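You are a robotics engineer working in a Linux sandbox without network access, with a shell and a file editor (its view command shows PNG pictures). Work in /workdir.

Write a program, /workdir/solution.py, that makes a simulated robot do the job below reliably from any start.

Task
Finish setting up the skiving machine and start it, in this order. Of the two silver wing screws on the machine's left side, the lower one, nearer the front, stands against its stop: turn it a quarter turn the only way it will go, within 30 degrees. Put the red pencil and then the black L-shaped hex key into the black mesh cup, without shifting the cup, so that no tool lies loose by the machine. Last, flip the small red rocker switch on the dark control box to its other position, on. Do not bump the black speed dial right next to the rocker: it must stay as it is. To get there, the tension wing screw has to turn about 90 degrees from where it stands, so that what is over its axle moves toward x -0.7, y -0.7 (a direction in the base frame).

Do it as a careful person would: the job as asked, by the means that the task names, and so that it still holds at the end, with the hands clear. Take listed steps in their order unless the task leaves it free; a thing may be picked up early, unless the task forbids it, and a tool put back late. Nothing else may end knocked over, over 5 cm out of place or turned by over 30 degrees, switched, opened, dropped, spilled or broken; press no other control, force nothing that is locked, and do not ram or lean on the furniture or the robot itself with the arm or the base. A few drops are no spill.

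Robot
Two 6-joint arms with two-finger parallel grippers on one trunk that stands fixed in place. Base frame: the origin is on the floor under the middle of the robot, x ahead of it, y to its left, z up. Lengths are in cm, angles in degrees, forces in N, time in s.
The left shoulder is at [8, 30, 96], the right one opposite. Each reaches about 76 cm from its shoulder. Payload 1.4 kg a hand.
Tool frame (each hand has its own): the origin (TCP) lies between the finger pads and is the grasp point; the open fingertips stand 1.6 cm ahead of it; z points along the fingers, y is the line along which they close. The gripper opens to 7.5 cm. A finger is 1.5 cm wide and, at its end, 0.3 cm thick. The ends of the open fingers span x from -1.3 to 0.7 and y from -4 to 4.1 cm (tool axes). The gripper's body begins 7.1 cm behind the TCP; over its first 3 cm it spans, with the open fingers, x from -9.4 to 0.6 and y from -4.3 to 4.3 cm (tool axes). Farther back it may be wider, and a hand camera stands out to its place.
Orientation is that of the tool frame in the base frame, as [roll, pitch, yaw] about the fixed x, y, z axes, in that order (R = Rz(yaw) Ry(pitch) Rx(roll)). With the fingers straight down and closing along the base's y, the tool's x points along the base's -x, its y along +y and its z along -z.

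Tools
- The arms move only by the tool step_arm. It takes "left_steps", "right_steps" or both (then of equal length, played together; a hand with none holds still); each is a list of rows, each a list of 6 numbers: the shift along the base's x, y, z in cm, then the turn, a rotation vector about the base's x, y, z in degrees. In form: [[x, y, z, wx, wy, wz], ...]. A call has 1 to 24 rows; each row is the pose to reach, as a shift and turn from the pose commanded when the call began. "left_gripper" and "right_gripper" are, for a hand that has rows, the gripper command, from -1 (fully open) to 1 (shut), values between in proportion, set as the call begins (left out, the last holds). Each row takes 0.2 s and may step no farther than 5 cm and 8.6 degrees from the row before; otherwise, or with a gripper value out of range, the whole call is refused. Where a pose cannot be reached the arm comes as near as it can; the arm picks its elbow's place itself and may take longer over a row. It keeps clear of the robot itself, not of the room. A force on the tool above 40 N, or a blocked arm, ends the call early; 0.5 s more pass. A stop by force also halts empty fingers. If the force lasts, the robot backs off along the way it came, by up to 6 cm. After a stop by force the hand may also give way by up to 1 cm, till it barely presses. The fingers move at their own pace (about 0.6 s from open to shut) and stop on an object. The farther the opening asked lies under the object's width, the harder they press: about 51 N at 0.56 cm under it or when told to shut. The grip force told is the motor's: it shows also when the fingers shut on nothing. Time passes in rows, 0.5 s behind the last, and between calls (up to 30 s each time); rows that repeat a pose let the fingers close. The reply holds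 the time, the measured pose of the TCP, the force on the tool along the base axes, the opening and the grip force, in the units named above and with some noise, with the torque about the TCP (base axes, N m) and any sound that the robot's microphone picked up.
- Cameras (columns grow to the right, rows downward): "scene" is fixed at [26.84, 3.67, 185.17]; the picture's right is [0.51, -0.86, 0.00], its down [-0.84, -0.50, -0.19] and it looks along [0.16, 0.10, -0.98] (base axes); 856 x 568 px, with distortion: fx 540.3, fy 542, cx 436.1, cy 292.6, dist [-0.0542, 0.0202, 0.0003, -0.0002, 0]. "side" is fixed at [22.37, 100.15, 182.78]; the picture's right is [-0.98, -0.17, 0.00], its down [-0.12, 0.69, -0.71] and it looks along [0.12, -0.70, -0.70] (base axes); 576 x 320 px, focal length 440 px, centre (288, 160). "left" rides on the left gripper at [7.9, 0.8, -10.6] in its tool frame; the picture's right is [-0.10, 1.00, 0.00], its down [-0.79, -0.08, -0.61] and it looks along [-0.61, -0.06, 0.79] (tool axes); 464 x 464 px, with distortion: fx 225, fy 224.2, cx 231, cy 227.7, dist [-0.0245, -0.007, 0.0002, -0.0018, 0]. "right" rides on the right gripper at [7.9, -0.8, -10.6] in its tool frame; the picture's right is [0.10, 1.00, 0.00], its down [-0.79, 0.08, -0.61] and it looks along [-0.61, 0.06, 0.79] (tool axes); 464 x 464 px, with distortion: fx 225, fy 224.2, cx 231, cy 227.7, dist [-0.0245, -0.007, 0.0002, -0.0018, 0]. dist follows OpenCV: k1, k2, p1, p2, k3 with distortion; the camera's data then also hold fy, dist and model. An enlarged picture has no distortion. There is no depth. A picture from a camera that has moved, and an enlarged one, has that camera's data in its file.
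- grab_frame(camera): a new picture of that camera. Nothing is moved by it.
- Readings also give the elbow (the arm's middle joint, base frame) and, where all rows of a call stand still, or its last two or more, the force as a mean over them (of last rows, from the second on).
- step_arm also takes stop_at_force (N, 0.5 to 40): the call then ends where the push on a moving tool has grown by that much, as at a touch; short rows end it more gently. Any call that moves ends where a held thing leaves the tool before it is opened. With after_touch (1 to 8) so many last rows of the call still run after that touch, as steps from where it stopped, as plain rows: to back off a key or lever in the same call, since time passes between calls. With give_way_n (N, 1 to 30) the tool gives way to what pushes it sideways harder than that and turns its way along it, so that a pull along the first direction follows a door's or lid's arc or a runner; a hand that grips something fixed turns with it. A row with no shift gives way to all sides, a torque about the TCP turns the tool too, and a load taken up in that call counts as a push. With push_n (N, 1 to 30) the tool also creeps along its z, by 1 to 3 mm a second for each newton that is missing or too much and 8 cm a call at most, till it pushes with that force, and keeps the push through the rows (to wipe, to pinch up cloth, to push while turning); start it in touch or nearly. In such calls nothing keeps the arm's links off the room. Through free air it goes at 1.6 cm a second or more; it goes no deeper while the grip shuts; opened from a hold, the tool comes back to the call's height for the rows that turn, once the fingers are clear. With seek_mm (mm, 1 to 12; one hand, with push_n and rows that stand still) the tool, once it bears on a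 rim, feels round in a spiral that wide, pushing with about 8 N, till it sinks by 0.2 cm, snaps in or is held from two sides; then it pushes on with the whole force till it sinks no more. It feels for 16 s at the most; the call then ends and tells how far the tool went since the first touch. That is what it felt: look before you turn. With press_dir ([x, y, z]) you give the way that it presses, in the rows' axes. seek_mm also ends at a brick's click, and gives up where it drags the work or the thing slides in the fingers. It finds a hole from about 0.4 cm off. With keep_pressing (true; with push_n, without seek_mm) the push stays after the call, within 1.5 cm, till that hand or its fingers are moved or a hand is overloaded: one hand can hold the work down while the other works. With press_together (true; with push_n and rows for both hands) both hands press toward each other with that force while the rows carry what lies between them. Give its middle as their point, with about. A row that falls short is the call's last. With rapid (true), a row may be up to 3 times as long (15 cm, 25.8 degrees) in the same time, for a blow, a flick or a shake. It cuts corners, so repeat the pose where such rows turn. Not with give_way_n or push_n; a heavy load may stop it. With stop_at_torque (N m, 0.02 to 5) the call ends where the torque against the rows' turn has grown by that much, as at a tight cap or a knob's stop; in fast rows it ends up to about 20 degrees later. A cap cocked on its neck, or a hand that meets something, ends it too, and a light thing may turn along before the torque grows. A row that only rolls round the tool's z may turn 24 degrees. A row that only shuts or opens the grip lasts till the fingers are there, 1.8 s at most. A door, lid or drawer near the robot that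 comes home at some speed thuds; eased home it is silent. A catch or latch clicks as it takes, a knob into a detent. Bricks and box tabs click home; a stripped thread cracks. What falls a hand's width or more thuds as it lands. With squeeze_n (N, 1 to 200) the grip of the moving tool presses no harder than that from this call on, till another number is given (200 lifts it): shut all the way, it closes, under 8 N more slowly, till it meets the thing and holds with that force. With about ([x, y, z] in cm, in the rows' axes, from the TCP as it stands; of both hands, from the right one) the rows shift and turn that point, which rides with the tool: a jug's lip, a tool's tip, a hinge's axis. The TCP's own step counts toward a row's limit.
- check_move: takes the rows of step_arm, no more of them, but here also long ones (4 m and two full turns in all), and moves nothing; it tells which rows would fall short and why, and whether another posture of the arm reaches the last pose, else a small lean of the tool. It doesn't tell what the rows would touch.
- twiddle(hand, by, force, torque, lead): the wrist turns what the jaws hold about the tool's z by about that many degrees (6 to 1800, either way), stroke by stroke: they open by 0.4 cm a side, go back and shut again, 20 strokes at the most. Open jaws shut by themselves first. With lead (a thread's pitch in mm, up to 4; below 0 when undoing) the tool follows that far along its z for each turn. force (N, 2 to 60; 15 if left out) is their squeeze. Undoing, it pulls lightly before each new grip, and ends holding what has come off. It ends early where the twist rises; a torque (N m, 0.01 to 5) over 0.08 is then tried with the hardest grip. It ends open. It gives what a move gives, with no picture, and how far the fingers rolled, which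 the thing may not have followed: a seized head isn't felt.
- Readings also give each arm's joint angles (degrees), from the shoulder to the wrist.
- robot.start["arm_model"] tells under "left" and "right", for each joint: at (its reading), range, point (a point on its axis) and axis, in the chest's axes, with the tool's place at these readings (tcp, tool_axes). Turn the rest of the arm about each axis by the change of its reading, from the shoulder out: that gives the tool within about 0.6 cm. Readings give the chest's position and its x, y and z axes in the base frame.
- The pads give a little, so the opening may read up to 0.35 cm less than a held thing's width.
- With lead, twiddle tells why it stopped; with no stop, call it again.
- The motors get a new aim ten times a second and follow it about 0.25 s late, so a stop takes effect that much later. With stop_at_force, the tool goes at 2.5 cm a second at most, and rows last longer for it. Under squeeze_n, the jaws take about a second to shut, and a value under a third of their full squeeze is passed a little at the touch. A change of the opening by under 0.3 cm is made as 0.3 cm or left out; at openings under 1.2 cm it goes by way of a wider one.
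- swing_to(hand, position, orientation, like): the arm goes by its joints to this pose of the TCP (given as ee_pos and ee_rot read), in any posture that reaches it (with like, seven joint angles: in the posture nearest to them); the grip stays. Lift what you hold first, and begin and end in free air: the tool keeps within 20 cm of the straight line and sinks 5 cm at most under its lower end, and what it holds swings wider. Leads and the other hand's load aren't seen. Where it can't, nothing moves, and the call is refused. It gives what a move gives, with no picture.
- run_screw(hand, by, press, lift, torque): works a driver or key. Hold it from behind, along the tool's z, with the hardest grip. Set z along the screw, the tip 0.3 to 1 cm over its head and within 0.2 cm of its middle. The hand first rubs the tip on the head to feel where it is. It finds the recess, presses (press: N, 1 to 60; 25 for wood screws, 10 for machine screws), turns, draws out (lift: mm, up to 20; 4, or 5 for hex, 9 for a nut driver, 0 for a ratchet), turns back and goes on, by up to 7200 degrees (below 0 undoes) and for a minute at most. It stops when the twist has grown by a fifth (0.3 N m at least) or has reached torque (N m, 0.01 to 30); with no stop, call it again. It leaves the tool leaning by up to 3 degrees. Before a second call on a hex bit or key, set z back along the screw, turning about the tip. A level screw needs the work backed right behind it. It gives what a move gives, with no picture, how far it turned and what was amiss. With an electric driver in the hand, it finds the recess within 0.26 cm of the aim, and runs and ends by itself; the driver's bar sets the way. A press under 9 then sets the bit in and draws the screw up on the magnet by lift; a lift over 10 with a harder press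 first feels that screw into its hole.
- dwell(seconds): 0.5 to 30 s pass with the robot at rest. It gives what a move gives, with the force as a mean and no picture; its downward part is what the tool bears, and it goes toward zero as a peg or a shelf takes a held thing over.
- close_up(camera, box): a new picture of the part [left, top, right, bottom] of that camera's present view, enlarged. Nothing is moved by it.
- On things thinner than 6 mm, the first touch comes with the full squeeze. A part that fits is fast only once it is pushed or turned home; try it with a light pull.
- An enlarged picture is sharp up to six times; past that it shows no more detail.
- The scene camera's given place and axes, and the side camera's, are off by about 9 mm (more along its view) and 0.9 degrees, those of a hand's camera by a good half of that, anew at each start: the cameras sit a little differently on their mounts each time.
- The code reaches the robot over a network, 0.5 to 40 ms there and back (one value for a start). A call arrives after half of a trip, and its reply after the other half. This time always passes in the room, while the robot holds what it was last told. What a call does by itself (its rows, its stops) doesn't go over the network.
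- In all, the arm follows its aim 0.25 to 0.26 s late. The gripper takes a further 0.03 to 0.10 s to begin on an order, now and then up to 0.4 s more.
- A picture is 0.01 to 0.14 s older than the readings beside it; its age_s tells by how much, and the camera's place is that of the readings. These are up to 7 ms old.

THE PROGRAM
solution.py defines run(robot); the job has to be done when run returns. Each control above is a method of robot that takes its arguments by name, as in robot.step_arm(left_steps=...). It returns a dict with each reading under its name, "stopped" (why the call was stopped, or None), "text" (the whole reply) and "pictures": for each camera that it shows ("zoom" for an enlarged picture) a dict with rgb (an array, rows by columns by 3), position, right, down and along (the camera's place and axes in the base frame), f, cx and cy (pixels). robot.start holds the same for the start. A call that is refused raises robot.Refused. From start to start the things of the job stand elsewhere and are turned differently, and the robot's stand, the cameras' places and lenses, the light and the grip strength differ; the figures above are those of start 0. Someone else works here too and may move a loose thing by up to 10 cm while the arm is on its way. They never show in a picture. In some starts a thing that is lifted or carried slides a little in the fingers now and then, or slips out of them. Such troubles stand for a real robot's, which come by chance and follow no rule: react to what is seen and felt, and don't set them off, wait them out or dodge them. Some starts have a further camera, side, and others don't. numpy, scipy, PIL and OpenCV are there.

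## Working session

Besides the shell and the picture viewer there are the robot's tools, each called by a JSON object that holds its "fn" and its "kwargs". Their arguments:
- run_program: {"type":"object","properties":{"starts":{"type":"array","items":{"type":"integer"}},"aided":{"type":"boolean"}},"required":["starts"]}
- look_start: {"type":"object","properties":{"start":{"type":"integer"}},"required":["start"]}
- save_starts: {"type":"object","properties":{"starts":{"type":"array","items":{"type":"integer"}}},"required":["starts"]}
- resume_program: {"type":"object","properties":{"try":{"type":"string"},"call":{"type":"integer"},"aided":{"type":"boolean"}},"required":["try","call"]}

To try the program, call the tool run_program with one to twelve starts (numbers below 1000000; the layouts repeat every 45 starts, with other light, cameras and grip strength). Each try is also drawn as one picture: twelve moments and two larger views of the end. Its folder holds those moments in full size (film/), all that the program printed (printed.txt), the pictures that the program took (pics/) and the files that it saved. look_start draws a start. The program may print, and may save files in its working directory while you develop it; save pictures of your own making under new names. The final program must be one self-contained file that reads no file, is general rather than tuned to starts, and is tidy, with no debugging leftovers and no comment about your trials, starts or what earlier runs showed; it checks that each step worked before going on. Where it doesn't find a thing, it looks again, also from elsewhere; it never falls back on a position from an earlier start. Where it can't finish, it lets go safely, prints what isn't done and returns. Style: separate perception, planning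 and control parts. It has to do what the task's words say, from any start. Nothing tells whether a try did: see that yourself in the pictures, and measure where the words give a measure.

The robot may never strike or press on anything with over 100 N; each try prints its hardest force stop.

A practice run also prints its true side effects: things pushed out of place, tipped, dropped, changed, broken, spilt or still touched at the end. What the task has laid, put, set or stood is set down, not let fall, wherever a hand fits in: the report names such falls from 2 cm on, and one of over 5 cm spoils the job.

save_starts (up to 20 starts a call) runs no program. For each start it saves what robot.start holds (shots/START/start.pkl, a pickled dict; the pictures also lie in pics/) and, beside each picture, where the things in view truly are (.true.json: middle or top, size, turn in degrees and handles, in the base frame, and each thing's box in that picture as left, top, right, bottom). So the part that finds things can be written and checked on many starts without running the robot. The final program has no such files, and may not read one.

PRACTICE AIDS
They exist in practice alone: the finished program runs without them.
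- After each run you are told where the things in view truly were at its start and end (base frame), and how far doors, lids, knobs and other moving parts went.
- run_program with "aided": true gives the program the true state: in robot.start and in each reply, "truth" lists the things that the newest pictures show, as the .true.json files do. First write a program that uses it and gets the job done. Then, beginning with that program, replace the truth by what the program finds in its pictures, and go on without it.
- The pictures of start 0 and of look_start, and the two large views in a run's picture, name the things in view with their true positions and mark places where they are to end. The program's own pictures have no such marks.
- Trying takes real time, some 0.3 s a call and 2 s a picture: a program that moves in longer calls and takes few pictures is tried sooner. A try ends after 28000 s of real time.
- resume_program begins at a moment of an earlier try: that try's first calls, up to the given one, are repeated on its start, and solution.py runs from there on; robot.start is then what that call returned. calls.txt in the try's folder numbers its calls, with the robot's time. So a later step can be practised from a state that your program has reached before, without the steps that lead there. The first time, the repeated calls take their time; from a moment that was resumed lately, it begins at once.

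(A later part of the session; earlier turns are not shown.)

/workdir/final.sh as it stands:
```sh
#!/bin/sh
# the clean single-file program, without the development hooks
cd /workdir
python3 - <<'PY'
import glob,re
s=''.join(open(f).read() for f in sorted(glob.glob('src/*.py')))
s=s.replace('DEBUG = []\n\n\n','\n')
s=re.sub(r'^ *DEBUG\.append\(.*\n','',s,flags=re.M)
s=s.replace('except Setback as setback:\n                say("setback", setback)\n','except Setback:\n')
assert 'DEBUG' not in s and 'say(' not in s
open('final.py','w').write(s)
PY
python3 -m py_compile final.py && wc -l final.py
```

```bash
cd /workdir && ./final.sh && sed -n 1,420p final.py
```

```text
1897 final.py
"""Finishes setting up the skiving machine and starts it.

The left hand turns the tension wing screw, the pencil and the hex key are put
into the mesh cup, and the rocker is pressed to ON. Everything is found with
the hand cameras, and looked at again from close by before it is touched.

Lengths are in cm and angles in degrees. A pose is a 4 x 4 matrix, and most
functions also take stacks of poses.
"""
import itertools
from collections import namedtuple
from contextlib import suppress
from functools import cached_property, partial

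import cv2
import numpy as np
from scipy.optimize import least_squares
from scipy.spatial.transform import Rotation


class Failure(Exception):
    """A step of the job cannot be completed."""


class Setback(Failure):
    """An attempt has gone wrong, and another may be made."""


# =============================================================================
# Geometry and kinematics
# =============================================================================

X, Y, Z = np.eye(3)
RANDOM = np.random.default_rng(0)


def shift(offset):
    offset = np.asarray(offset, float)
    pose = np.tile(np.eye(4), offset.shape[:-1] + (1, 1))
    pose[..., :3, 3] = offset
    return pose


def turn(axis, angle=1.0):
    """The rotation by the rotation vector axis * angle."""
    vector = np.asarray(axis, float) * np.asarray(angle, float)[..., None]
    pose = shift(np.zeros_like(vector))
    matrices = Rotation.from_rotvec(vector.reshape(-1, 3), degrees=True).as_matrix()
    pose[..., :3, :3] = matrices.reshape(vector.shape[:-1] + (3, 3))
    return pose


def rotation_vector(pose):
    return Rotation.from_matrix(pose[..., :3, :3]).as_rotvec(degrees=True)


def disturbance(values):
    """The pose for six values: a shift and a rotation vector."""
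    return shift(values[..., :3]) @ turn(values[..., 3:])


def scatter(count, spreads):
    """Random disturbances, of about those six sizes and many of them smaller."""
    return disturbance(RANDOM.normal(size=(count, 6)) * spreads * RANDOM.uniform(0.3, 1.3, (count, 1)))


def six_values(pose):
    return np.concatenate([origin(pose), rotation_vector(pose)], axis=-1)


def inverse(pose):
    return np.linalg.inv(pose)


def origin(pose):
    return pose[..., :3, 3]


def transform(pose, points):
    """Points given in the frame of a pose (or of each of a stack), in the parent frame."""
    points = np.asarray(points, float)
    if points.ndim == 1:
        return pose[..., :3, :3] @ points + origin(pose)
    return points @ np.swapaxes(pose[..., :3, :3], -1, -2) + pose[..., None, :3, 3]


def length(vectors):
    return np.linalg.norm(vectors, axis=-1)


def unit(vectors):
    return vectors / np.maximum(length(vectors), 1e-9)[..., None]


def heading(vector):
    return np.degrees(np.arctan2(vector[..., 1], vector[..., 0]))


def wrapped(angle, period=360):
    return (angle + period / 2) % period - period / 2


def combinations(*values):
    """One array per argument; together they run through all combinations."""
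    return [grid.ravel() for grid in np.meshgrid(*values, indexing="ij")]


def attitude(azimuth, dip, roll):
    """The fingers point along azimuth, dip below level; at roll 0 the camera hangs underneath."""
    return turn(Z, azimuth) @ turn(Y, 90 + np.asarray(dip)) @ turn(Z, roll)


def upright(pose, height=0.0):
    """The pose set level, with the point at that height over its origin kept in place."""
    return shift(transform(pose, height * Z) - height * Z) @ turn(Z, heading(pose[:3, 0]))


def between(start, end, fractions):
    """Poses on the straight way from start to end."""
    fractions = np.asarray(fractions, float)
    poses = turn(rotation_vector(end @ inverse(start)), fractions) @ start
    poses[..., :3, 3] = origin(start) + fractions[..., None] * (origin(end) - origin(start))
    return poses


def pose_distance(a, b):
    """The greater of the shift between poses and their turn, with 2 degrees counted as 1 cm."""
    return np.maximum(length(origin(a) - origin(b)), length(rotation_vector(b @ inverse(a))) / 2)


class Kinematics:
    """One arm: base yaw, shoulder, elbow, wrist pitch, wrist yaw and wrist roll."""

    SHOULDER_OFFSET, UPPER_ARM, FOREARM, FOREARM_BEND, WRIST = 2.0, 26.4, 25.22, 13.76, 7.4
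    TOOL = np.array([4.4, 0.0, 16.63])
    LOWEST = np.array([-148, -88, 22, -88, 2, -118])
    HIGHEST = np.array([173, 118, 175, 88, 178, 118])
    STIFFNESS = np.array([8000, 8000, 8000, 1000, 1000, 1000])  # N cm per radian

    def __init__(self, hand):
        self.side = 1 if hand == "left" else -1
        self.base = np.array([6.0, 30.0 * self.side, 96.0])
        self.camera = np.array([7.9, 0.8 * self.side, -10.6])
        self.offsets = np.zeros(6)  # true joint angles less those that the motors read

    def links(self, joints):
        """The poses of the upper arm, the forearm, the wrist and the tool."""
        yaw, shoulder, elbow, pitch, sideways, roll = np.moveaxis(np.asarray(joints, float), -1, 0)
        upper = (shift(self.base) @ turn(Z, -self.side * yaw)
                 @ shift(self.SHOULDER_OFFSET * X) @ turn(Y, shoulder))
        fore = upper @ shift(self.UPPER_ARM * Z) @ turn(Y, elbow)
        wrist = fore @ shift(transform(turn(Y, -self.FOREARM_BEND), self.FOREARM * Z)) @ turn(Y, pitch)
        tool = (wrist @ shift(self.WRIST * Z) @ turn(X, -self.side * (sideways - 90))
                @ turn(Z, -self.side * roll) @ shift(self.TOOL))
        return upper, fore, wrist, tool

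    def tool(self, joints):
        return self.links(joints)[-1]

    def joints(self, poses):
        """The joint angles for tool poses; a pose out of reach gives an elbow below its limit."""
        centre = transform(poses, -self.TOOL) - self.base
        yaw = heading(centre)
        local = turn(Z, -yaw) @ poses
        sideways = np.degrees(np.arcsin(np.clip(local[..., 1, 2], -1, 1)))
        total = np.arctan2(local[..., 0, 2], local[..., 2, 2]) % (2 * np.pi)
        roll = heading((turn(X, sideways) @ turn(Y, -np.degrees(total)) @ local)[..., 0])
        out = length(centre[..., :2]) - self.SHOULDER_OFFSET - self.WRIST * np.sin(total)
        up = centre[..., 2] - self.WRIST * np.cos(total)
        first, second = self.UPPER_ARM, self.FOREARM
        bend = np.arccos(np.clip((out**2 + up**2 - first**2 - second**2) / (2 * first * second), -1, 1))
        lean = np.arctan2(out, up) - np.arctan2(second * np.sin(bend), first + second * np.cos(bend))
        shoulder, elbow = np.degrees(lean), np.degrees(bend) + self.FOREARM_BEND
        pitch = wrapped(np.degrees(total) - shoulder - elbow)
        return np.stack([-self.side * yaw, shoulder, elbow, pitch,
                         90 + self.side * sideways, -self.side * roll], axis=-1)

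    def slack(self, joints):
        """How far the joint nearest to a limit is from it."""
        lowest, highest = self.LOWEST + np.maximum(self.offsets, 0), self.HIGHEST + np.minimum(self.offsets, 0)
        return np.minimum(joints - lowest, highest - joints).min(axis=-1)

    def lead(self, joints, point, force):
        """How far the soft joints must be commanded ahead for a point of the hand to push with a force."""
        nudge = 0.01
        moves = transform(self.tool(joints + nudge * np.eye(6)), point) - transform(self.tool(joints), point)
        return np.degrees(moves @ force / np.radians(nudge) / self.STIFFNESS)

    def offset(self, poses, offsets):
        """Where tool poses come to lie when the joints are changed by offsets."""
        return self.tool(self.joints(poses) + offsets)

    def hand_balls(self, opening):
        """Balls (x, y, z, radius) that cover the gripper and its camera, in the tool frame."""
        finger = [(0.35, 0.15, 1.3, 0.35), (-0.3, 0.15, 1.3, 0.35), (0.2, 0.25, 0.2, 0.5), (-1.3, 0.25, 0.2, 0.5)]
        finger += [(x, 0.35, -1.4, 0.7) for x in (0.0, -1.4, -2.8)]
        finger += [(x, 0.7, -3.3, 1.0) for x in (-0.2, -2.3, -4.4)]
        finger += [(x, 1.1, -5.8, 1.45) for x in (-0.5, -3.1, -5.7, -8.3)]
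        balls = [(x, side * (opening / 2 + y), z, r) for x, y, z, r in finger for side in (1, -1)]
        balls += [(x, y, -7.8, 1.2) for x in (-0.2, -3.0, -5.8, -8.6) for y in (-3.5, 0.0, 3.5)]
        balls += [(-4.4, 0.0, z, 3.2) for z in (-10.6, -13.6, -16.6)] + [(-8.2, 0.0, -9.6, 1.8)]
        balls += [(x, 0.1 * x * self.side, -12.1, r) for x, r in ((0.5, 1.0), (3.0, 1.0), (5.5, 1.0), (8.9, 1.9))]
        return np.array(balls)

    def balls(self, joints, hand_balls):
        """The centres and radii of balls that cover the forearm, the wrist and the hand."""
        _, fore, wrist, tool = self.links(joints)
        on_fore = np.array([(-6.0, 0.0, z, 4.0) for z in (3, 8, 13, 18, 22)])
        on_wrist = np.array([(0, 0, 0, 4.0), (-4, 0, 3, 3.5), (-4, 0, 7.4, 3.7), (-7.5, 0, 7.4, 3.7)])
        parts = ((fore, on_fore), (wrist, on_wrist), (tool, hand_balls))
        centres = np.concatenate([transform(pose, part[:, :3]) for pose, part in parts], axis=-2)
        return centres, np.concatenate([part[:, 3] for _, part in parts])


# =============================================================================
# The shapes of the things
# =============================================================================

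BENCH = 78.0

# The machine's frame has its origin on the tension screw's axle, x toward the back and y to the left.
# Each of its edges is given by two ends (in 0.1 mm); seen from the first, the brighter side is on the right.
MACHINE_EDGES = np.array("""
-1203  -192  221 -1434  -171   27    -795  -183  542  -671  -184  546    -204  -185 -480   -29  -183 -481
  -42  -204  329   -41  -165   38       7  -158 -536  -199  -171 -531      38  -179  186    32  -217  410
-1604  -443 -459 -1624  -222 -516   -1154  -168 -489  -924  -336 -484    -941  -344 -469 -1090  -253 -473
 -932  -329 -524  -769  -381 -521    -909  -274  507 -1031  -280  397    -885  -320  545  -751  -321  554
 -836  -348   26  -833  -350 -265    -836  -334  193  -835  -334   56    -834  -349 -223  -829  -354 -451
 -727  -363 -528  -903  -323 -533    -712  -393 -481  -435  -380 -485    -495  -385 -476  -320  -313 -479
 -384  -378 -464  -579  -411 -464    -370  -362 -492  -229  -196 -479    -241  -181 -527  -430  -363 -542
  -47  -267  236   -48  -238  -61     -43  -291  514   -45  -211  378     -43  -473  625   -45  -274  509
   27  -197 -477   136  -278 -474      31  -254  484    26  -394  603     123  -266 -473   208  -431 -468
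-1426  -456 -487 -1618  -394 -478    -989  -496 -315  -982  -491   81    -651  -437 -341  -654  -434  188
 -640  -487  489   -65  -487  479    -582  -410 -466  -766  -404 -465    -502  -498  696  -369  -503  657
 -236  -485  639  -769  -491  616      12  -485  726   -72  -485  643     127  -456  104   135  -505 -113
  129  -521 -235   135  -551 -442     167  -455  263   167  -456  118     194  -485  545   406  -488  586
  221  -487  730     9  -488  723     250  -490  309   591  -489  312     268  -486  738   754  -484  740
  476  -478  342   278  -511  359     585  -591 -432   815  -590 -428     827  -601 -520   535  -597 -525
-1487  -530 -499 -1462  -953 -511     -96  -788 -458  -331  -790 -460     -92  -475  668   -77  -794  664
   18  -792  738    15  -497  736     128  -641  -45   130  -644 -360     177  -788 -455    12  -784 -455
  740  -495  758   744  -817  757    -929  -870 2039  -454  -975 2107    -502  -838  833    50  -838  833
 -497 -1022 2098  -953  -911 2029     -26  -840  830   462  -847  824   -1416 -1812 -490 -1425  -464 -492
 -680 -1108 1268  -501 -1112  880    -674 -1095 1915  -655 -1098 1449    -430 -1264 2331  -295 -1040 2334
 -705 -1216 1608  -703 -1386 1619    -705 -1445 1548  -708 -1141 1547    -704 -1363 1780  -703 -1229 1777
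 -703 -1218 1678  -703 -1411 1682    -666 -1357 1283  -653 -1098 1279    -593 -1472 2242  -597 -1109 2242
-1568 -1442 -526 -1551 -1662 -552   -1455 -1268 -511 -1447 -1873 -513   -1266 -1705  131 -1268 -1206  130
-1211 -1155  142 -1204 -1730  142    -695 -1468 1846  -699 -1463 1545    -655 -1519 1449  -666 -1516 1865
 -352 -1521 2266  -663 -1501 2221    -324 -1534 2337  -434 -1293 2330    -266 -1723  724  -284 -1278  738
 -233 -1578 2330  -452 -1355 2335   -1245 -1727  169 -1065 -1728  562   -1188 -1726  390  -906 -1729  686
-1005 -1728  629  -406 -1728  828    -666 -1725  739  -221 -1731  735   -1538 -2013  -53 -1542 -1827 -133
-1450 -1866  -72 -1458 -2045  -40     302 -1965 1450   332 -2012 1076   -1584 -2566  -66 -1568 -2405 -154
-1456 -2716 -504 -1456 -3118 -497   -1284 -2964   27 -1280 -2972 -272     872 -2381  753   871 -3649  764
-1416 -3836 -475 -1413 -2770 -484   -1291 -3374 -101 -1277 -3170 -100   -1281 -2979 -266 -1280 -3652 -263
-1273 -3661   18 -1277 -2938   19   -1463 -3449 -494 -1462 -3861 -491   -1276 -3663 -268 -1285 -3660   30
-1241 -3790  280 -1280 -3790 -261    -934 -3783  697 -1208 -3789  393     819 -3778  774  -772 -3782  757
""".split(), float).reshape(-1, 2, 3) / 100
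AXLE_HEIGHT = 5.3
MACHINE_MIDDLE = np.array([-4.0, -14.0, 5.0])
COLLAR, COLLAR_WIDTH = np.array([0.0, -0.26, 0.0]), 1.9
WING_SIDE = np.array([[(0.21, 0.55, 0.45), (0.21, 0.9, 0.85)], [(0.21, 0.9, 0.85), (0.21, 0.95, 1.2)]])
WING_EDGES = np.vstack([WING_SIDE[:, ::way] * (x, 1, z) for way, x, z in itertools.product((1, -1), repeat=3)])


def closed(corners):
    """The edges of a polygon."""
    return np.stack([corners, np.roll(corners, -1, axis=0)], axis=1)


def circle(radius, height, count=24):
    return transform(turn(Z, np.arange(count) * 360 / count), (radius, 0, height))


def rectangle(x0, x1, y0, y1, z):
    return np.array([(x0, y0, z), (x1, y0, z), (x1, y1, z), (x0, y1, z)], float)


# Points round the brass handle, which hides much of the machine from a hand at the screw.
HANDLE = transform(shift((-7.8, -2.5, 5.2)) @ turn(Y, -129), np.vstack([circle(0.75, z, 8) for z in (0, 8.3)]))

# The frames of the cup and of the control box lie on the bench: under the cup's middle, and under
# the rocker's pivot with x toward ON.
CUP_HEIGHT, CUP_RADIUS, CUP_BORE, CUP_FLOOR = 9.8, 4.0, 3.7, 0.3
CUP_RIM = np.vstack([circle(CUP_RADIUS, 9.68), circle(CUP_RADIUS - 0.03, CUP_HEIGHT)])
CUP_BASE = np.vstack([circle(CUP_RADIUS, 0.0), circle(CUP_RADIUS, 0.9)])
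CUP_WALL = np.vstack([circle(3.85, 1.0), circle(3.85, 9.0)])
CUP_BODY = np.vstack([circle(CUP_RADIUS, CUP_HEIGHT), circle(CUP_RADIUS, 9.05), circle(3.95, 0.0)])
CUP_MOUTH = closed(circle(CUP_BORE, 9.47)[::-1])
CUP_RINGS = np.vstack([closed(circle(CUP_RADIUS, 9.7)), closed(circle(CUP_RADIUS, 0.4)), CUP_MOUTH])

BOX_CORNERS = np.vstack([rectangle(-3.62, 4.8, -8.87, 3.1, z) for z in (0.2, 4.25)]
                        + [rectangle(-3.4, 4.6, -8.65, 2.9, 4.55)])
BOX_WITH_CABLES = np.vstack([BOX_CORNERS, rectangle(4, 25, -12, 5, 0)])
DIAL = np.array([-0.1, -5.1, 6.5])
ROCKER_PIVOT = np.array([0.0, 0.0, 4.9])
ROCKER_FACE = rectangle(-1.9, 1.9, -1.05, 1.05, 0.55)[::-1]
ROCKER_BODY = np.vstack([ROCKER_FACE, ROCKER_FACE - 0.65 * Z])
OFF, ON = -9, 9


def rocked(points, tilt):
    """Points of the rocker, in the frame of the box."""
    return transform(shift(ROCKER_PIVOT) @ turn(Y, tilt), points)


# A tool's frame is in the middle of its shaft, with x along it. Its body runs along the axes; it shows
# as a thin stroke of its colour along the strokes, and not along the gaps. The colour stops at the ends, and
# is unbroken for the inset before them. A hold is a place (x, y) and the way that the hand's camera faces;
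# the cup holds leave a long end free on that side.
Tool = namedtuple("Tool", "name radius colour axes strokes ends inset gaps cup_holds other_holds")
PENCIL = Tool("pencil", 0.38, "redness",
              axes=np.array([[(-8.6, 0, 0), (8.6, 0, 0)]]),
              strokes=np.array([[(-6.4, 0, 0), (0, 0, 0)], [(0, 0, 0), (6.4, 0, 0)]]),
              ends=np.array([[(-6.6, -0.2, 0), (-6.6, 0.2, 0)], [(6.6, -0.2, 0), (6.6, 0.2, 0)]]), inset=1.3,
              gaps=np.array([[(-10.5, 0, 0), (-8.9, 0, 0)], [(8.9, 0, 0), (10.5, 0, 0)]]),
              cup_holds=[(-2.0, 0, 0), (2.0, 0, 180)],
              other_holds=list(itertools.product((0, -3, 3, -6, 6), [0], (0, 180))))
KEY = Tool("hex key", 0.24, "darkness",
           axes=np.array([[(-4.65, 0, 0), (4.6, 0, 0)], [(4.6, 0, 0), (4.6, 3.35, 0)]]),
           strokes=np.array([[(-4.5, 0, 0), (-0.4, 0, 0)], [(-0.4, 0, 0), (3.9, 0, 0)], [(4.6, 0.7, 0), (4.6, 3.1, 0)]]),
           ends=np.array([[(4.84, 1.2, 0), (4.84, 3.0, 0)]]), inset=0.2,
           gaps=np.array([[(-6.2, 0, 0), (-5.0, 0, 0)], [(5.3, 0, 0), (6.5, 0, 0)],
                          [(4.6, 3.7, 0), (4.6, 4.9, 0)], [(4.6, -1.9, 0), (4.6, -0.7, 0)]]),
           cup_holds=[(-3.5, 0, 0)],
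           other_holds=[*itertools.product((0, 2.2, -3.5), [0], (0, 180)), (4.6, 2.4, 90), (4.6, 2.4, -90)])


# =============================================================================
# Perception
# =============================================================================


class Picture:
    """A picture with its pinhole camera."""

    DIRECTIONS = 16

    def __init__(self, rgb, focal, centre, pose):
        self.rgb, self.focal, self.centre, self.pose = rgb, focal, centre, pose
        self.size = len(rgb)
        self.clear = np.ones(rgb.shape[:2], np.uint8)

    @classmethod
    def of(cls, data):
        pose = shift(data["position"])
        pose[:3, :3] = Rotation.from_matrix(np.column_stack([data["right"], data["down"], data["along"]])).as_matrix()
        return cls(np.asarray(data["rgb"]), float(data["f"]), np.array([data["cx"], data["cy"]], float), pose)

    def reduced(self, factor):
        size = int(self.size * min(factor, 1))
        scale = size / self.size
        rgb, clear = (cv2.resize(image, (size, size), interpolation=cv2.INTER_AREA) for image in (self.rgb, self.clear))
        smaller = Picture(rgb, self.focal * scale, (self.centre + 0.5) * scale - 0.5, self.pose)
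        smaller.clear = clear
        return smaller

    def scaled_to(self, resolution, point):
        """The picture with at most so many pixels to the cm at a point."""
        return self.reduced(resolution * length(origin(self.pose) - point) / self.focal)

    def project(self, points):
        """The pixels and the depths of points."""
        local = transform(inverse(self.pose), points)
        depth = local[..., 2]
        return self.centre + self.focal * local[..., :2] / np.maximum(depth, 0.1)[..., None], depth

    def hide(self, points):
        """Marks what lies behind the convex hull of points as not seen."""
        pixels, _ = self.project(points)
        cv2.fillConvexPoly(self.clear, cv2.convexHull(np.clip(pixels, -9999, 9999).astype(np.int32)), 0)

    def shows(self, pixels):
        inside = ((pixels > 2) & (pixels < self.size - 3)).all(axis=-1)
        column, row = np.moveaxis(np.clip(pixels, 0, self.size - 1).astype(int), -1, 0)
        return inside & (self.clear[row, column] > 0)

    @cached_property
    def levels(self):
        return np.log(cv2.GaussianBlur(self.rgb.astype(np.float32), (0, 0), 0.8) + 20)

    @cached_property
    def redness(self):
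        return self.levels[..., 0] - self.levels[..., 1]

    @cached_property
    def darkness(self):
        return -self.levels[..., 0]

    @cached_property
    def gradient(self):
        """The gradient of the log brightness, in units of what makes a faint edge."""
        grey = cv2.GaussianBlur(self.rgb.astype(np.float32).mean(axis=2), (0, 0), 1.0)
        level = np.log(grey + 25)
        gradient = np.dstack([cv2.Sobel(level, cv2.CV_32F, 1, 0), cv2.Sobel(level, cv2.CV_32F, 0, 1)]) / 8
        return gradient / max(0.008, 2.5 * np.percentile(length(gradient), 30))

    @cached_property
    def edge_distances(self):
        """For each direction of the gradient, every pixel's distance to such an edge."""
        across, down = (np.clip(100 * self.gradient[..., i], -3e4, 3e4).astype(np.int16) for i in (0, 1))
        edges = (cv2.Canny(across, down, 100, 200, L2gradient=True) > 0) & (self.clear > 0)
        direction, step = heading(self.gradient), 360 / self.DIRECTIONS
        others = [~edges | (np.abs(wrapped(direction - step * k)) > step) for k in range(self.DIRECTIONS)]
        return [cv2.distanceTransform(other.astype(np.uint8), cv2.DIST_L2, 3) for other in others]

    def edge_nearness(self, tolerance):
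        """How much nearer each pixel is to an edge of each direction than its surroundings are."""
        maps = [np.exp(-(np.minimum(distance / tolerance, 5)) ** 2 / 2) for distance in self.edge_distances]
        width = int(10 * tolerance) + 10
        return np.array([near - 0.7 * cv2.blur(near, (width, width)) for near in maps]) * self.clear


def sample(image, pixels):
    """An image's values at a table of pixels."""
    pixels = pixels.astype(np.float32)
    return cv2.remap(image, pixels[..., 0], pixels[..., 1], cv2.INTER_LINEAR, borderMode=cv2.BORDER_REPLICATE)


def right_of(directions):
    return directions[..., ::-1] * (-1, 1)
```

```bash
cd /workdir && sed -n 420,810p final.py
```

```text
def points_along(edges, counts):
    """Evenly spread points on edges, each with a second point a little farther along."""
    index = np.repeat(np.arange(len(edges)), counts)
    fraction = np.concatenate([(np.arange(count) + 0.5) / count for count in counts])
    start, way = edges[index, 0], edges[index, 1] - edges[index, 0]
    points = start + fraction[:, None] * way
    return np.stack([points, points + 0.1 * unit(way)]), index


def rank_poses(picture, edges, poses, tolerance):
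    """How well the edges of a model lie on those of the picture, at each of the poses."""
    sizes = length(edges[:, 1] - edges[:, 0])
    points, _ = points_along(edges, np.clip(np.sqrt(sizes).round().astype(int), 1, 4))
    nearness, scores = picture.edge_nearness(tolerance), []
    for part in np.array_split(poses, len(poses) // 2000 + 1):
        pixels, ahead = (picture.project(transform(part, p))[0] for p in points)
        direction = np.round(heading(right_of(ahead - pixels)) * picture.DIRECTIONS / 360).astype(int)
        column, row = np.moveaxis(np.clip(pixels, 0, picture.size - 1).round().astype(int), -1, 0)
        seen = picture.shows(pixels)
        total = (nearness[direction % picture.DIRECTIONS, row, column] * seen).sum(axis=1)
        scores.append(total / np.sqrt(seen.sum(axis=1) + 10))
    return np.concatenate(scores)


def measure_edges(picture, edges, pose, reach):
    """Looks across a model's edges for the picture's edges.

    Gives the points tried, their normals in the picture, the offsets of what was
    found (nan for nothing) and the edges that the points belong to.
    """
    ends, depths = picture.project(transform(pose, edges))
    counts = np.clip(length(ends[:, 1] - ends[:, 0]) / 7, 1, 10).astype(int)
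    points, index = points_along(edges, counts)
    points = transform(pose, points)
    (pixels, ahead), _ = picture.project(points)
    seen = picture.shows(pixels) & (depths[index].min(axis=1) > 2)
    points, pixels, normals = points[0, seen], pixels[seen], right_of(unit(ahead - pixels)[seen])
    if not seen.any():
        return points, normals, np.empty(0), index[seen]
    steps = np.arange(-reach - 1, reach + 2)
    gradient = sample(picture.gradient, pixels[:, None] + steps[:, None] * normals[:, None])
    across = (gradient * normals[:, None]).sum(axis=-1)
    before, middle, after = across[:, :-2], across[:, 1:-1], across[:, 2:]
    is_edge = (middle >= before) & (middle > after) & (middle > 1) & (middle > 0.88 * length(gradient[:, 1:-1]))
    merit = is_edge * np.sqrt(np.abs(middle)) * np.exp(-(steps[1:-1] / reach) ** 2)
    best = np.arange(len(merit)), merit.argmax(axis=1)
    bend = np.minimum(before[best] - 2 * middle[best] + after[best], -1e-6)
    offsets = steps[1:-1][best[1]] + (before[best] - after[best]) / (2 * bend)
    return points, normals, np.where(is_edge[best], offsets, np.nan), index[seen]


Fit = namedtuple("Fit", "pose found share covariance")


def is_sound(fit, found, share):
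    return fit.found >= found and fit.share >= share


def fit_edges(views, start, expected, doubt, reaches=(8, 6, 4, 3, 2, 2)):
    """Refines a model's pose on (picture, edges) pairs that were taken from one camera pose.

    The fit begins at start. It leans toward expected as far as the doubt about
    that (cm, degrees, at the camera) warrants.
    """
    camera, pose = views[0][0].pose, start
    stiffness = 1 / np.repeat(doubt, 3) ** 2
    for reach in reaches:
        slopes, offsets = [], []
        for picture, edges in views:
            points, normals, found, _ = measure_edges(picture, edges, pose, reach)
            local = transform(inverse(camera), points)
            by_shift = np.column_stack([normals, -(normals * local[:, :2]).sum(axis=1) / local[:, 2]])
            by_shift *= picture.focal / local[:, 2:]
            slopes.append(np.hstack([by_shift, np.radians(np.cross(local, by_shift))]))
            offsets.append(found)
        tried = np.concatenate(offsets)
        slopes, offsets = np.vstack(slopes)[np.isfinite(tried)], tried[np.isfinite(tried)]
        strayed, step = six_values(inverse(camera) @ pose @ inverse(expected) @ camera), np.zeros(6)
        for _ in range(3):
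            weighted = slopes.T * 0.25 / (1 + ((offsets - slopes @ step) / (0.4 * reach)) ** 2) ** 2
            covariance = np.linalg.inv(weighted @ slopes + np.diag(stiffness))
            step = covariance @ (weighted @ offsets - stiffness * strayed)
        pose = camera @ disturbance(step) @ inverse(camera) @ pose
    found = int((np.abs(offsets - slopes @ step) < 1.2).sum())
    return Fit(pose, found, found / max(len(tried), 1), covariance)


def best_fit(views, candidates, tolerance, expected, doubt):
    """Fits a model from the most promising of many candidate poses."""
    picture, edges = views[0]
    marks = np.array([edges.min(axis=(0, 1)), edges.max(axis=(0, 1)), edges[0, 0]])
    leaders = candidates[np.argsort(-rank_poses(picture, edges, candidates, tolerance))[:300]]
    fits = []
    while len(leaders) and len(fits) < 8:
        first = leaders[0]
        fits.append(fit_edges(views, first, first if expected is None else expected, doubt))
        pixels, _ = picture.project(transform(leaders, marks))
        leaders = leaders[length(pixels - pixels[0]).max(axis=1) > 2 * tolerance]
    return max(fits, key=lambda fit: fit.found * fit.share)


def refind(views, expected, doubt):
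    """Fits a model that is about at the expected pose."""
    camera = views[0][0].pose
    candidates = camera @ scatter(6000, np.repeat(doubt, 3)) @ inverse(camera) @ expected
    return best_fit(views, candidates, 4, expected, doubt)


def in_front(machine, poses):
    """Those of the poses that lie on the stretch of bench in front of the machine."""
    local = origin(inverse(machine) @ poses)
    return poses[(local[:, 0] > -64) & (local[:, 0] < -16) & (local[:, 1] > -80) & (local[:, 1] < 35)]


def standing_poses(picture, where, step, mark, height, yaws, least_dip=20):
    """Upright poses at a height that bring a model's mark onto a grid of pixels, where a mask allows."""
    pixels = step * np.argwhere((where & (picture.clear > 0))[::step, ::step])[:, ::-1]
    rays = unit(np.column_stack([pixels - picture.centre, np.full(len(pixels), picture.focal)])) @ picture.pose[:3, :3].T
    rays = rays[rays[:, 2] < -np.sin(np.radians(least_dip))]
    spots = origin(picture.pose) + rays * (height + mark[2] - picture.pose[2, 3]) / rays[:, 2:]
    return (shift(spots)[:, None] @ turn(Z, yaws) @ shift(-mark)).reshape(-1, 4, 4)


def outline(picture, pose, corners):
    """The edges that bound a dark convex body in a picture."""
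    pixels, _ = picture.project(transform(pose, corners))
    return closed(corners[cv2.convexHull(pixels.astype(np.float32), clockwise=True, returnPoints=False).ravel()])


def search_machine(pictures):
    """Looks for the machine anywhere in pictures whose camera may be well off its given pose."""
    views = [(picture, MACHINE_EDGES) for picture in pictures]
    for error in (0, 4, -4):
        poses = standing_poses(pictures[0], True, 5, MACHINE_MIDDLE, BENCH + AXLE_HEIGHT + error,
                               np.arange(-80, 81, 5), least_dip=12)
        fit = best_fit(views, poses, 3, None, (3, 8))
        for _ in range(2):
            fit = max(fit, refind(views, fit.pose, (3, 5)), key=lambda fit: fit.found * fit.share)
        if is_sound(fit, 120, 0.55):
            return fit
    return None


def search_cup(picture, machine):
    """The likeliest pose of the cup in a wide view, or None."""
    poses = np.vstack([standing_poses(picture, True, 4, CUP_HEIGHT * Z, BENCH + error, [0.0]) for error in (-1, 1)])
    poses = in_front(machine, poses)
    if not len(poses):
        return None
    fit = best_fit([(picture, CUP_RINGS)], poses, 3, None, (1, 1))
    return upright(fit.pose, CUP_HEIGHT) if is_sound(fit, 20, 0.35) else None


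def confirm_cup(picture, pose):
    """The exact pose of the cup if it is about at pose, else None."""
    picture = picture.scaled_to(10, transform(pose, CUP_HEIGHT * Z))
    wall = outline(picture, pose, CUP_WALL)
    sides = wall[wall[:, 0, 2] != wall[:, 1, 2]]
    edges = np.vstack([outline(picture, pose, CUP_RIM), outline(picture, pose, CUP_BASE), CUP_MOUTH, sides])
    fit = refind([(picture, edges)], pose, (1.2, 1.5))
    foot = origin(upright(fit.pose, CUP_HEIGHT))
    return shift(foot) if is_sound(fit, 40, 0.5) and abs(foot[2] - BENCH) < 2.2 else None


def misses_cup(picture, pose):
    """Whether a view from any side has the cup's place in sight, but not the cup there."""
    top = transform(pose, CUP_HEIGHT * Z)
    if picture.shows(picture.project(transform(pose, CUP_RIM))[0]).mean() < 0.5:
        return False
    picture = picture.scaled_to(7, top)
    fit = refind([(picture, outline(picture, pose, CUP_BODY))], pose, (0.7, 1.0))
    return fit.share < 0.52 or length(transform(fit.pose, CUP_HEIGHT * Z) - top) > 1.6


def search_box(picture, machine):
    """The likeliest pose of the control box in a wide view, or None."""
    poses = standing_poses(picture, picture.redness > 0.45, 4, ROCKER_PIVOT + 0.55 * Z, BENCH, np.arange(0, 360, 6))
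    poses = in_front(machine, poses)
    if not len(poses):
        return None
    edges = np.vstack([closed(BOX_CORNERS[:4]), closed(BOX_CORNERS[4:8]), closed(rocked(ROCKER_FACE, 0))])
    return upright(best_fit([(picture, edges)], poses, 4, None, (1, 1)).pose, ROCKER_PIVOT[2])


def confirm_box(picture, pose):
    """The exact pose of the control box if it is about at pose, else None."""
    nearby = shift((BENCH - pose[2, 3]) * Z) @ pose @ scatter(8000, (1, 1, 0.25, 0, 0, 5))
    models = [np.vstack([outline(picture, pose, BOX_CORNERS), closed(rocked(ROCKER_FACE, tilt))]) for tilt in (OFF, ON)]
    fit = max((best_fit([(picture, edges)], nearby, 4, None, (0.5, 1.5)) for edges in models), key=lambda fit: fit.found)
    return upright(fit.pose, ROCKER_PIVOT[2]) if is_sound(fit, 32, 0.5) else None


def slant(pixels):
    """The direction in which the convex hull of pixels is longest."""
    moments = cv2.moments(cv2.convexHull(pixels.astype(np.float32)))
    return np.degrees(np.arctan2(2 * moments["mu11"], moments["mu20"] - moments["mu02"])) / 2


def read_rocker(picture, box_pose):
    """ON or OFF, by the slant of the rocker's red patch; None if the view does not tell."""
    on, off, face = (picture.project(transform(box_pose, rocked(points, tilt)))[0]
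                     for points, tilt in ((ROCKER_BODY, ON), (ROCKER_BODY, OFF), (ROCKER_FACE, 0)))
    if not picture.shows(face).all():
        return None
    column, row = face.mean(axis=0).astype(int)
    _, patches = cv2.connectedComponents((picture.redness > picture.redness[row, column] / 2).astype(np.uint8))
    seen = slant(np.argwhere(patches == patches[row, column])[:, ::-1])
    from_on, from_off = (abs(wrapped(seen - slant(pixels), 180)) for pixels in (on, off))
    if min(from_on, from_off) > 6 or abs(from_on - from_off) < 6:
        return None
    return ON if from_on < from_off else OFF


def read_wings(picture, machine):
    """The angle of the screw's wings from upright toward the front, or None if they are not made out."""
    angles, x, z = combinations(np.arange(0, 180, 2), *[np.linspace(-0.2, 0.2, 15)] * 2)
    scores = rank_poses(picture, WING_EDGES, machine @ shift(np.column_stack([x, 0 * x, z])) @ turn(Y, -angles), 2)
    best = angles[scores.argmax()]
    rival = scores[np.abs(wrapped(angles - best, 180)) > 20].max()
    return best if scores.max() > rival + 0.2 else None


def stroke_strengths(picture, tool, strokes, poses, unseen=0.0):
    """For each pose, from 0 to 1, how clearly lines of a tool's colour and width run along the strokes."""
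    colour = getattr(picture, tool.colour)
    points, _ = points_along(strokes, [8] * len(strokes))
    strengths = []
    for part in np.array_split(poses, len(poses) // 10000 + 1):
        (pixels, depths), (ahead, _) = (picture.project(transform(part, p)) for p in points)
        aside = right_of(unit(ahead - pixels)) * (1.5 + 2 * tool.radius * picture.focal / np.maximum(depths, 5))[..., None]
        contrasts = sample(colour, pixels) - np.array([sample(colour, pixels + aside), sample(colour, pixels - aside)])
        weaker, stronger = np.sort(np.tanh(np.maximum(contrasts, 0) / 0.3), axis=0)
        strengths.append(np.where(picture.shows(pixels), 0.75 * weaker + 0.25 * stronger, unseen))
    return np.vstack(strengths).mean(axis=-1)


def match_tool(picture, tool, poses, unseen=0.0):
    """Homes in on a lying tool from candidate poses. Gives the best pose and its score."""
    def rate(poses):
        return (stroke_strengths(picture, tool, tool.strokes, poses, unseen)
                - 0.5 * stroke_strengths(picture, tool, tool.gaps, poses))

    for scale in (1, 0.5, 0.25):
        leaders = poses[np.argsort(-rate(poses))[:40]]
        changes = disturbance(RANDOM.normal(size=(50 * len(leaders), 6)) * (0.8, 0.2, 0, 0, 0, 2) * scale)
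        poses = np.repeat(leaders, 50, axis=0) @ changes
    scores = rate(poses)
    return poses[scores.argmax()], scores.max()


def search_tool(tool, picture, machine):
    """The likeliest pose of a lying tool in a wide view, or None."""
    thin = cv2.morphologyEx(getattr(picture, tool.colour), cv2.MORPH_TOPHAT, np.ones((21, 21))) > 0.3
    poses = standing_poses(picture, thin, 2, 0 * Z, BENCH + tool.radius, np.arange(0, 180, 4), least_dip=25)
    poses = in_front(machine, poses)
    if not len(poses):
        return None
    poses = poses[np.argsort(-stroke_strengths(picture, tool, tool.axes[:1] * 0.7, poses))[:4000]]
    pose, score = match_tool(picture, tool, np.vstack([poses @ flip for flip in (np.eye(4), *turn(np.eye(3), 180))]))
    return pose if score > 0.6 else None


def confirm_tool(tool, picture, pose):
    """The exact pose of a tool if it lies about at pose, else None."""
    nearby = pose @ disturbance(RANDOM.normal(size=(4000, 6)) * (1.0, 1.0, 0, 0, 0, 3))
    pose, score = match_tool(picture, tool, nearby, unseen=0.6)
    return pose if score > 0.76 else None


def measure_held(tool, pictures, moved_by, amounts, least_score):
    """The amount for which moved_by puts a held tool's end where it is in the pictures, or None."""
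    (points, _), _ = points_along(tool.ends, [8] * len(tool.ends))
    probes = [transform(moved_by(amounts), points + beyond * np.sign(points) * X) for beyond in (-tool.inset, -0.14, 0.14)]
    scores = np.zeros(len(amounts))
    for picture in pictures:
        pixels, _ = picture.project(np.array(probes))
        deep, inner, outer = (sample(getattr(picture, tool.colour), each) for each in pixels)
        steps = np.maximum(np.minimum(deep, inner) - outer, 0) * picture.shows(pixels[-1])
        scores += np.tanh(steps / 0.4).sum(axis=1) / 8 / len(pictures)
    return amounts[scores.argmax()] if scores.max() > least_score else None


def along(ways):
    """Poses whose x axes point along ways."""
    return turn(Z, heading(ways)) @ turn(Y, -np.degrees(np.arcsin(unit(ways)[:, 2])))


def shows_key_in(picture, cup):
    """Whether the upper part of the hex key is seen through the cup's mouth, leaning on its wall."""
    picture = picture.scaled_to(9, transform(cup, CUP_HEIGHT * Z))
    mouth, _ = picture.project(transform(cup, circle(CUP_BORE - 0.3, 9.5)))
    picture.clear &= cv2.fillConvexPoly(np.zeros_like(picture.clear), mouth.astype(np.int32), 1)
    count, reach, shaft = 20000, CUP_BORE - KEY.radius, length(KEY.axes[0, 1] - KEY.axes[0, 0])
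    feet, tops = transform(turn(Z, RANDOM.uniform(0, 360, (2, count))), reach * X)
    feet *= np.sqrt(RANDOM.random((count, 1)))
    ways = tops - feet + np.sqrt(shaft**2 - length(tops - feet) ** 2)[:, None] * Z
    poses = cup @ shift(feet + RANDOM.uniform(0.5, 1.5, (count, 1)) * Z) @ along(ways)
    upper_part = np.array([(3.1, 0, 0), (8.9, 0, 0)])
    ends, _ = picture.project(transform(poses, upper_part))
    poses = poses[length(ends[:, 0] - ends[:, 1]) > 22]
    return stroke_strengths(picture, KEY, upper_part[None], poses).max() > 0.78


def find_leaning_pencil(views):
    """The pose, in the cup's frame, of a pencil that leans on its rim in all the (picture, cup) pairs; or None.

    Its foot may stand anywhere on the floor, but mostly slides straight across the cup, so such poses are preferred.
    """
    reach, floor = CUP_BORE - PENCIL.radius, CUP_FLOOR + 0.2
    feet = np.vstack([circle(share * reach, floor, count) for share, count in ((1, 52), (0.7, 24), (0.45, 14), (0.2, 6))])
    leans = shift(feet) @ along((reach, 0, CUP_HEIGHT) - feet) @ shift(PENCIL.axes[0, 1])
    rim_side, index = combinations(np.arange(0, 360, 3), np.arange(len(feet)))
    poses, oddness = turn(Z, rim_side) @ leans[index], length(feet[index] - (-reach, 0, floor)) / 40
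    scores = np.mean([stroke_strengths(picture, PENCIL, PENCIL.strokes, cup @ poses)
                      - 0.5 * stroke_strengths(picture, PENCIL, PENCIL.gaps, cup @ poses) for picture, cup in views], axis=0)
    return poses[np.argmax(scores - oddness)] if scores.max() > 0.5 else None


def finger_edges(opening):
    """The outline of both fingers as the hand camera sees it, in the tool frame."""
    corners = np.array([(0.76, 2.08, -4.8), (0.72, 0.64, -1.31), (0.69, 0.16, 1.49),
                        (0.43, 0.0, 1.62), (-0.71, -0.06, 1.32), (-4.59, 0.14, -3.2)]) + opening / 2 * Y
    edges = np.stack([corners[:-1], corners[1:]], axis=1)
    return np.concatenate([edges, edges[:, ::-1] * (1, -1, 1)])


def hide_gripper(picture, tool, opening):
    finger = np.array([(1.0, -0.2, 2.0), (1.0, 0.6, 2.0), (-1, -0.2, 2.0), (-9.5, -0.3, -5), (1, -0.3, -6),
                       (1, 2.7, -5), (-9.5, 2.7, -5), (1, 2.7, -8)]) + opening / 2 * Y
    body = np.column_stack(combinations((1.2, -9), (-4.8, 4.8), (-5.3, -12)))
    for part in (finger, finger * (1, -1, 1), body):
        picture.hide(transform(tool, part))


class Calibration:
    """Works out the arms' joint offsets, the camera mounts and the machine's pose from sightings."""

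    ARM_DOUBT = np.array([0.8, 2.5, 4, 4, 2.5, 2.5, 0.45, 0.45, 0.45, 0.3, 0.3, 0.3])
    MACHINE_DOUBT = np.array([10, 10, 0.5, 10])
    PLAY = np.diag(np.repeat((0.15, 0.3), 3) ** 2)

    def __init__(self, arms, machine):
        self.arms, self.first_guess, self.machine = arms, machine, machine
        self.doubt = np.concatenate([self.ARM_DOUBT] * len(arms) + [self.MACHINE_DOUBT])
        self.values = np.zeros(len(self.doubt))
        self.sightings = []

    def add(self, arm, fit, of_fingers=False):
        """Takes in a fit of the machine, or of the arm's own fingers, made at the arm's present pose."""
        covariance = fit.covariance + self.PLAY * (0.01 if of_fingers else 1)
        weights = np.linalg.inv(np.linalg.cholesky(covariance))
        joints = None if of_fingers else arm.joints - arm.kinematics.offsets
        self.sightings.append((self.arms.index(arm), joints, inverse(arm.camera) @ fit.pose, weights))
        self.values = least_squares(self.misfit, self.values, loss="soft_l1", f_scale=2).x
        offsets, mounts, self.machine = self.unpack(self.values)
        for each, offset, mount in zip(self.arms, offsets, mounts):
            each.kinematics.offsets, each.mount = offset, mount

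    def unpack(self, values):
        of_arms, of_machine = values[:-4].reshape(-1, 12), values[-4:]
        mounts = [arm.lens.pose @ disturbance(error) for arm, error in zip(self.arms, of_arms[:, 6:])]
        return of_arms[:, :6], mounts, self.first_guess @ shift(of_machine[:3]) @ turn(Z, of_machine[3])

    def misfit(self, values):
        offsets, mounts, machine = self.unpack(values)
        misfits = [values / self.doubt]
        for index, joints, seen, weights in self.sightings:
            expected = inverse(mounts[index])
            if joints is not None:
                expected = expected @ inverse(self.arms[index].kinematics.tool(joints + offsets[index])) @ machine
            misfits.append(weights @ six_values(seen @ inverse(expected)))
        return np.concatenate(misfits)


# =============================================================================
# Planning
# =============================================================================

# A block is a box grown by its rounding; with a ring, it is swept round its z axis at that radius.
Block = namedtuple("Block", "pose half rounding ring", defaults=(0.0, 0.0))


def box(frame, x0, x1, y0, y1, z0, z1):
    low, high = np.array([x0, y0, z0]), np.array([x1, y1, z1])
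    return Block(frame @ shift((low + high) / 2), (high - low) / 2)


def rod(frame, start, end, radius):
    start, end = np.asarray(start, float), np.asarray(end, float)
```

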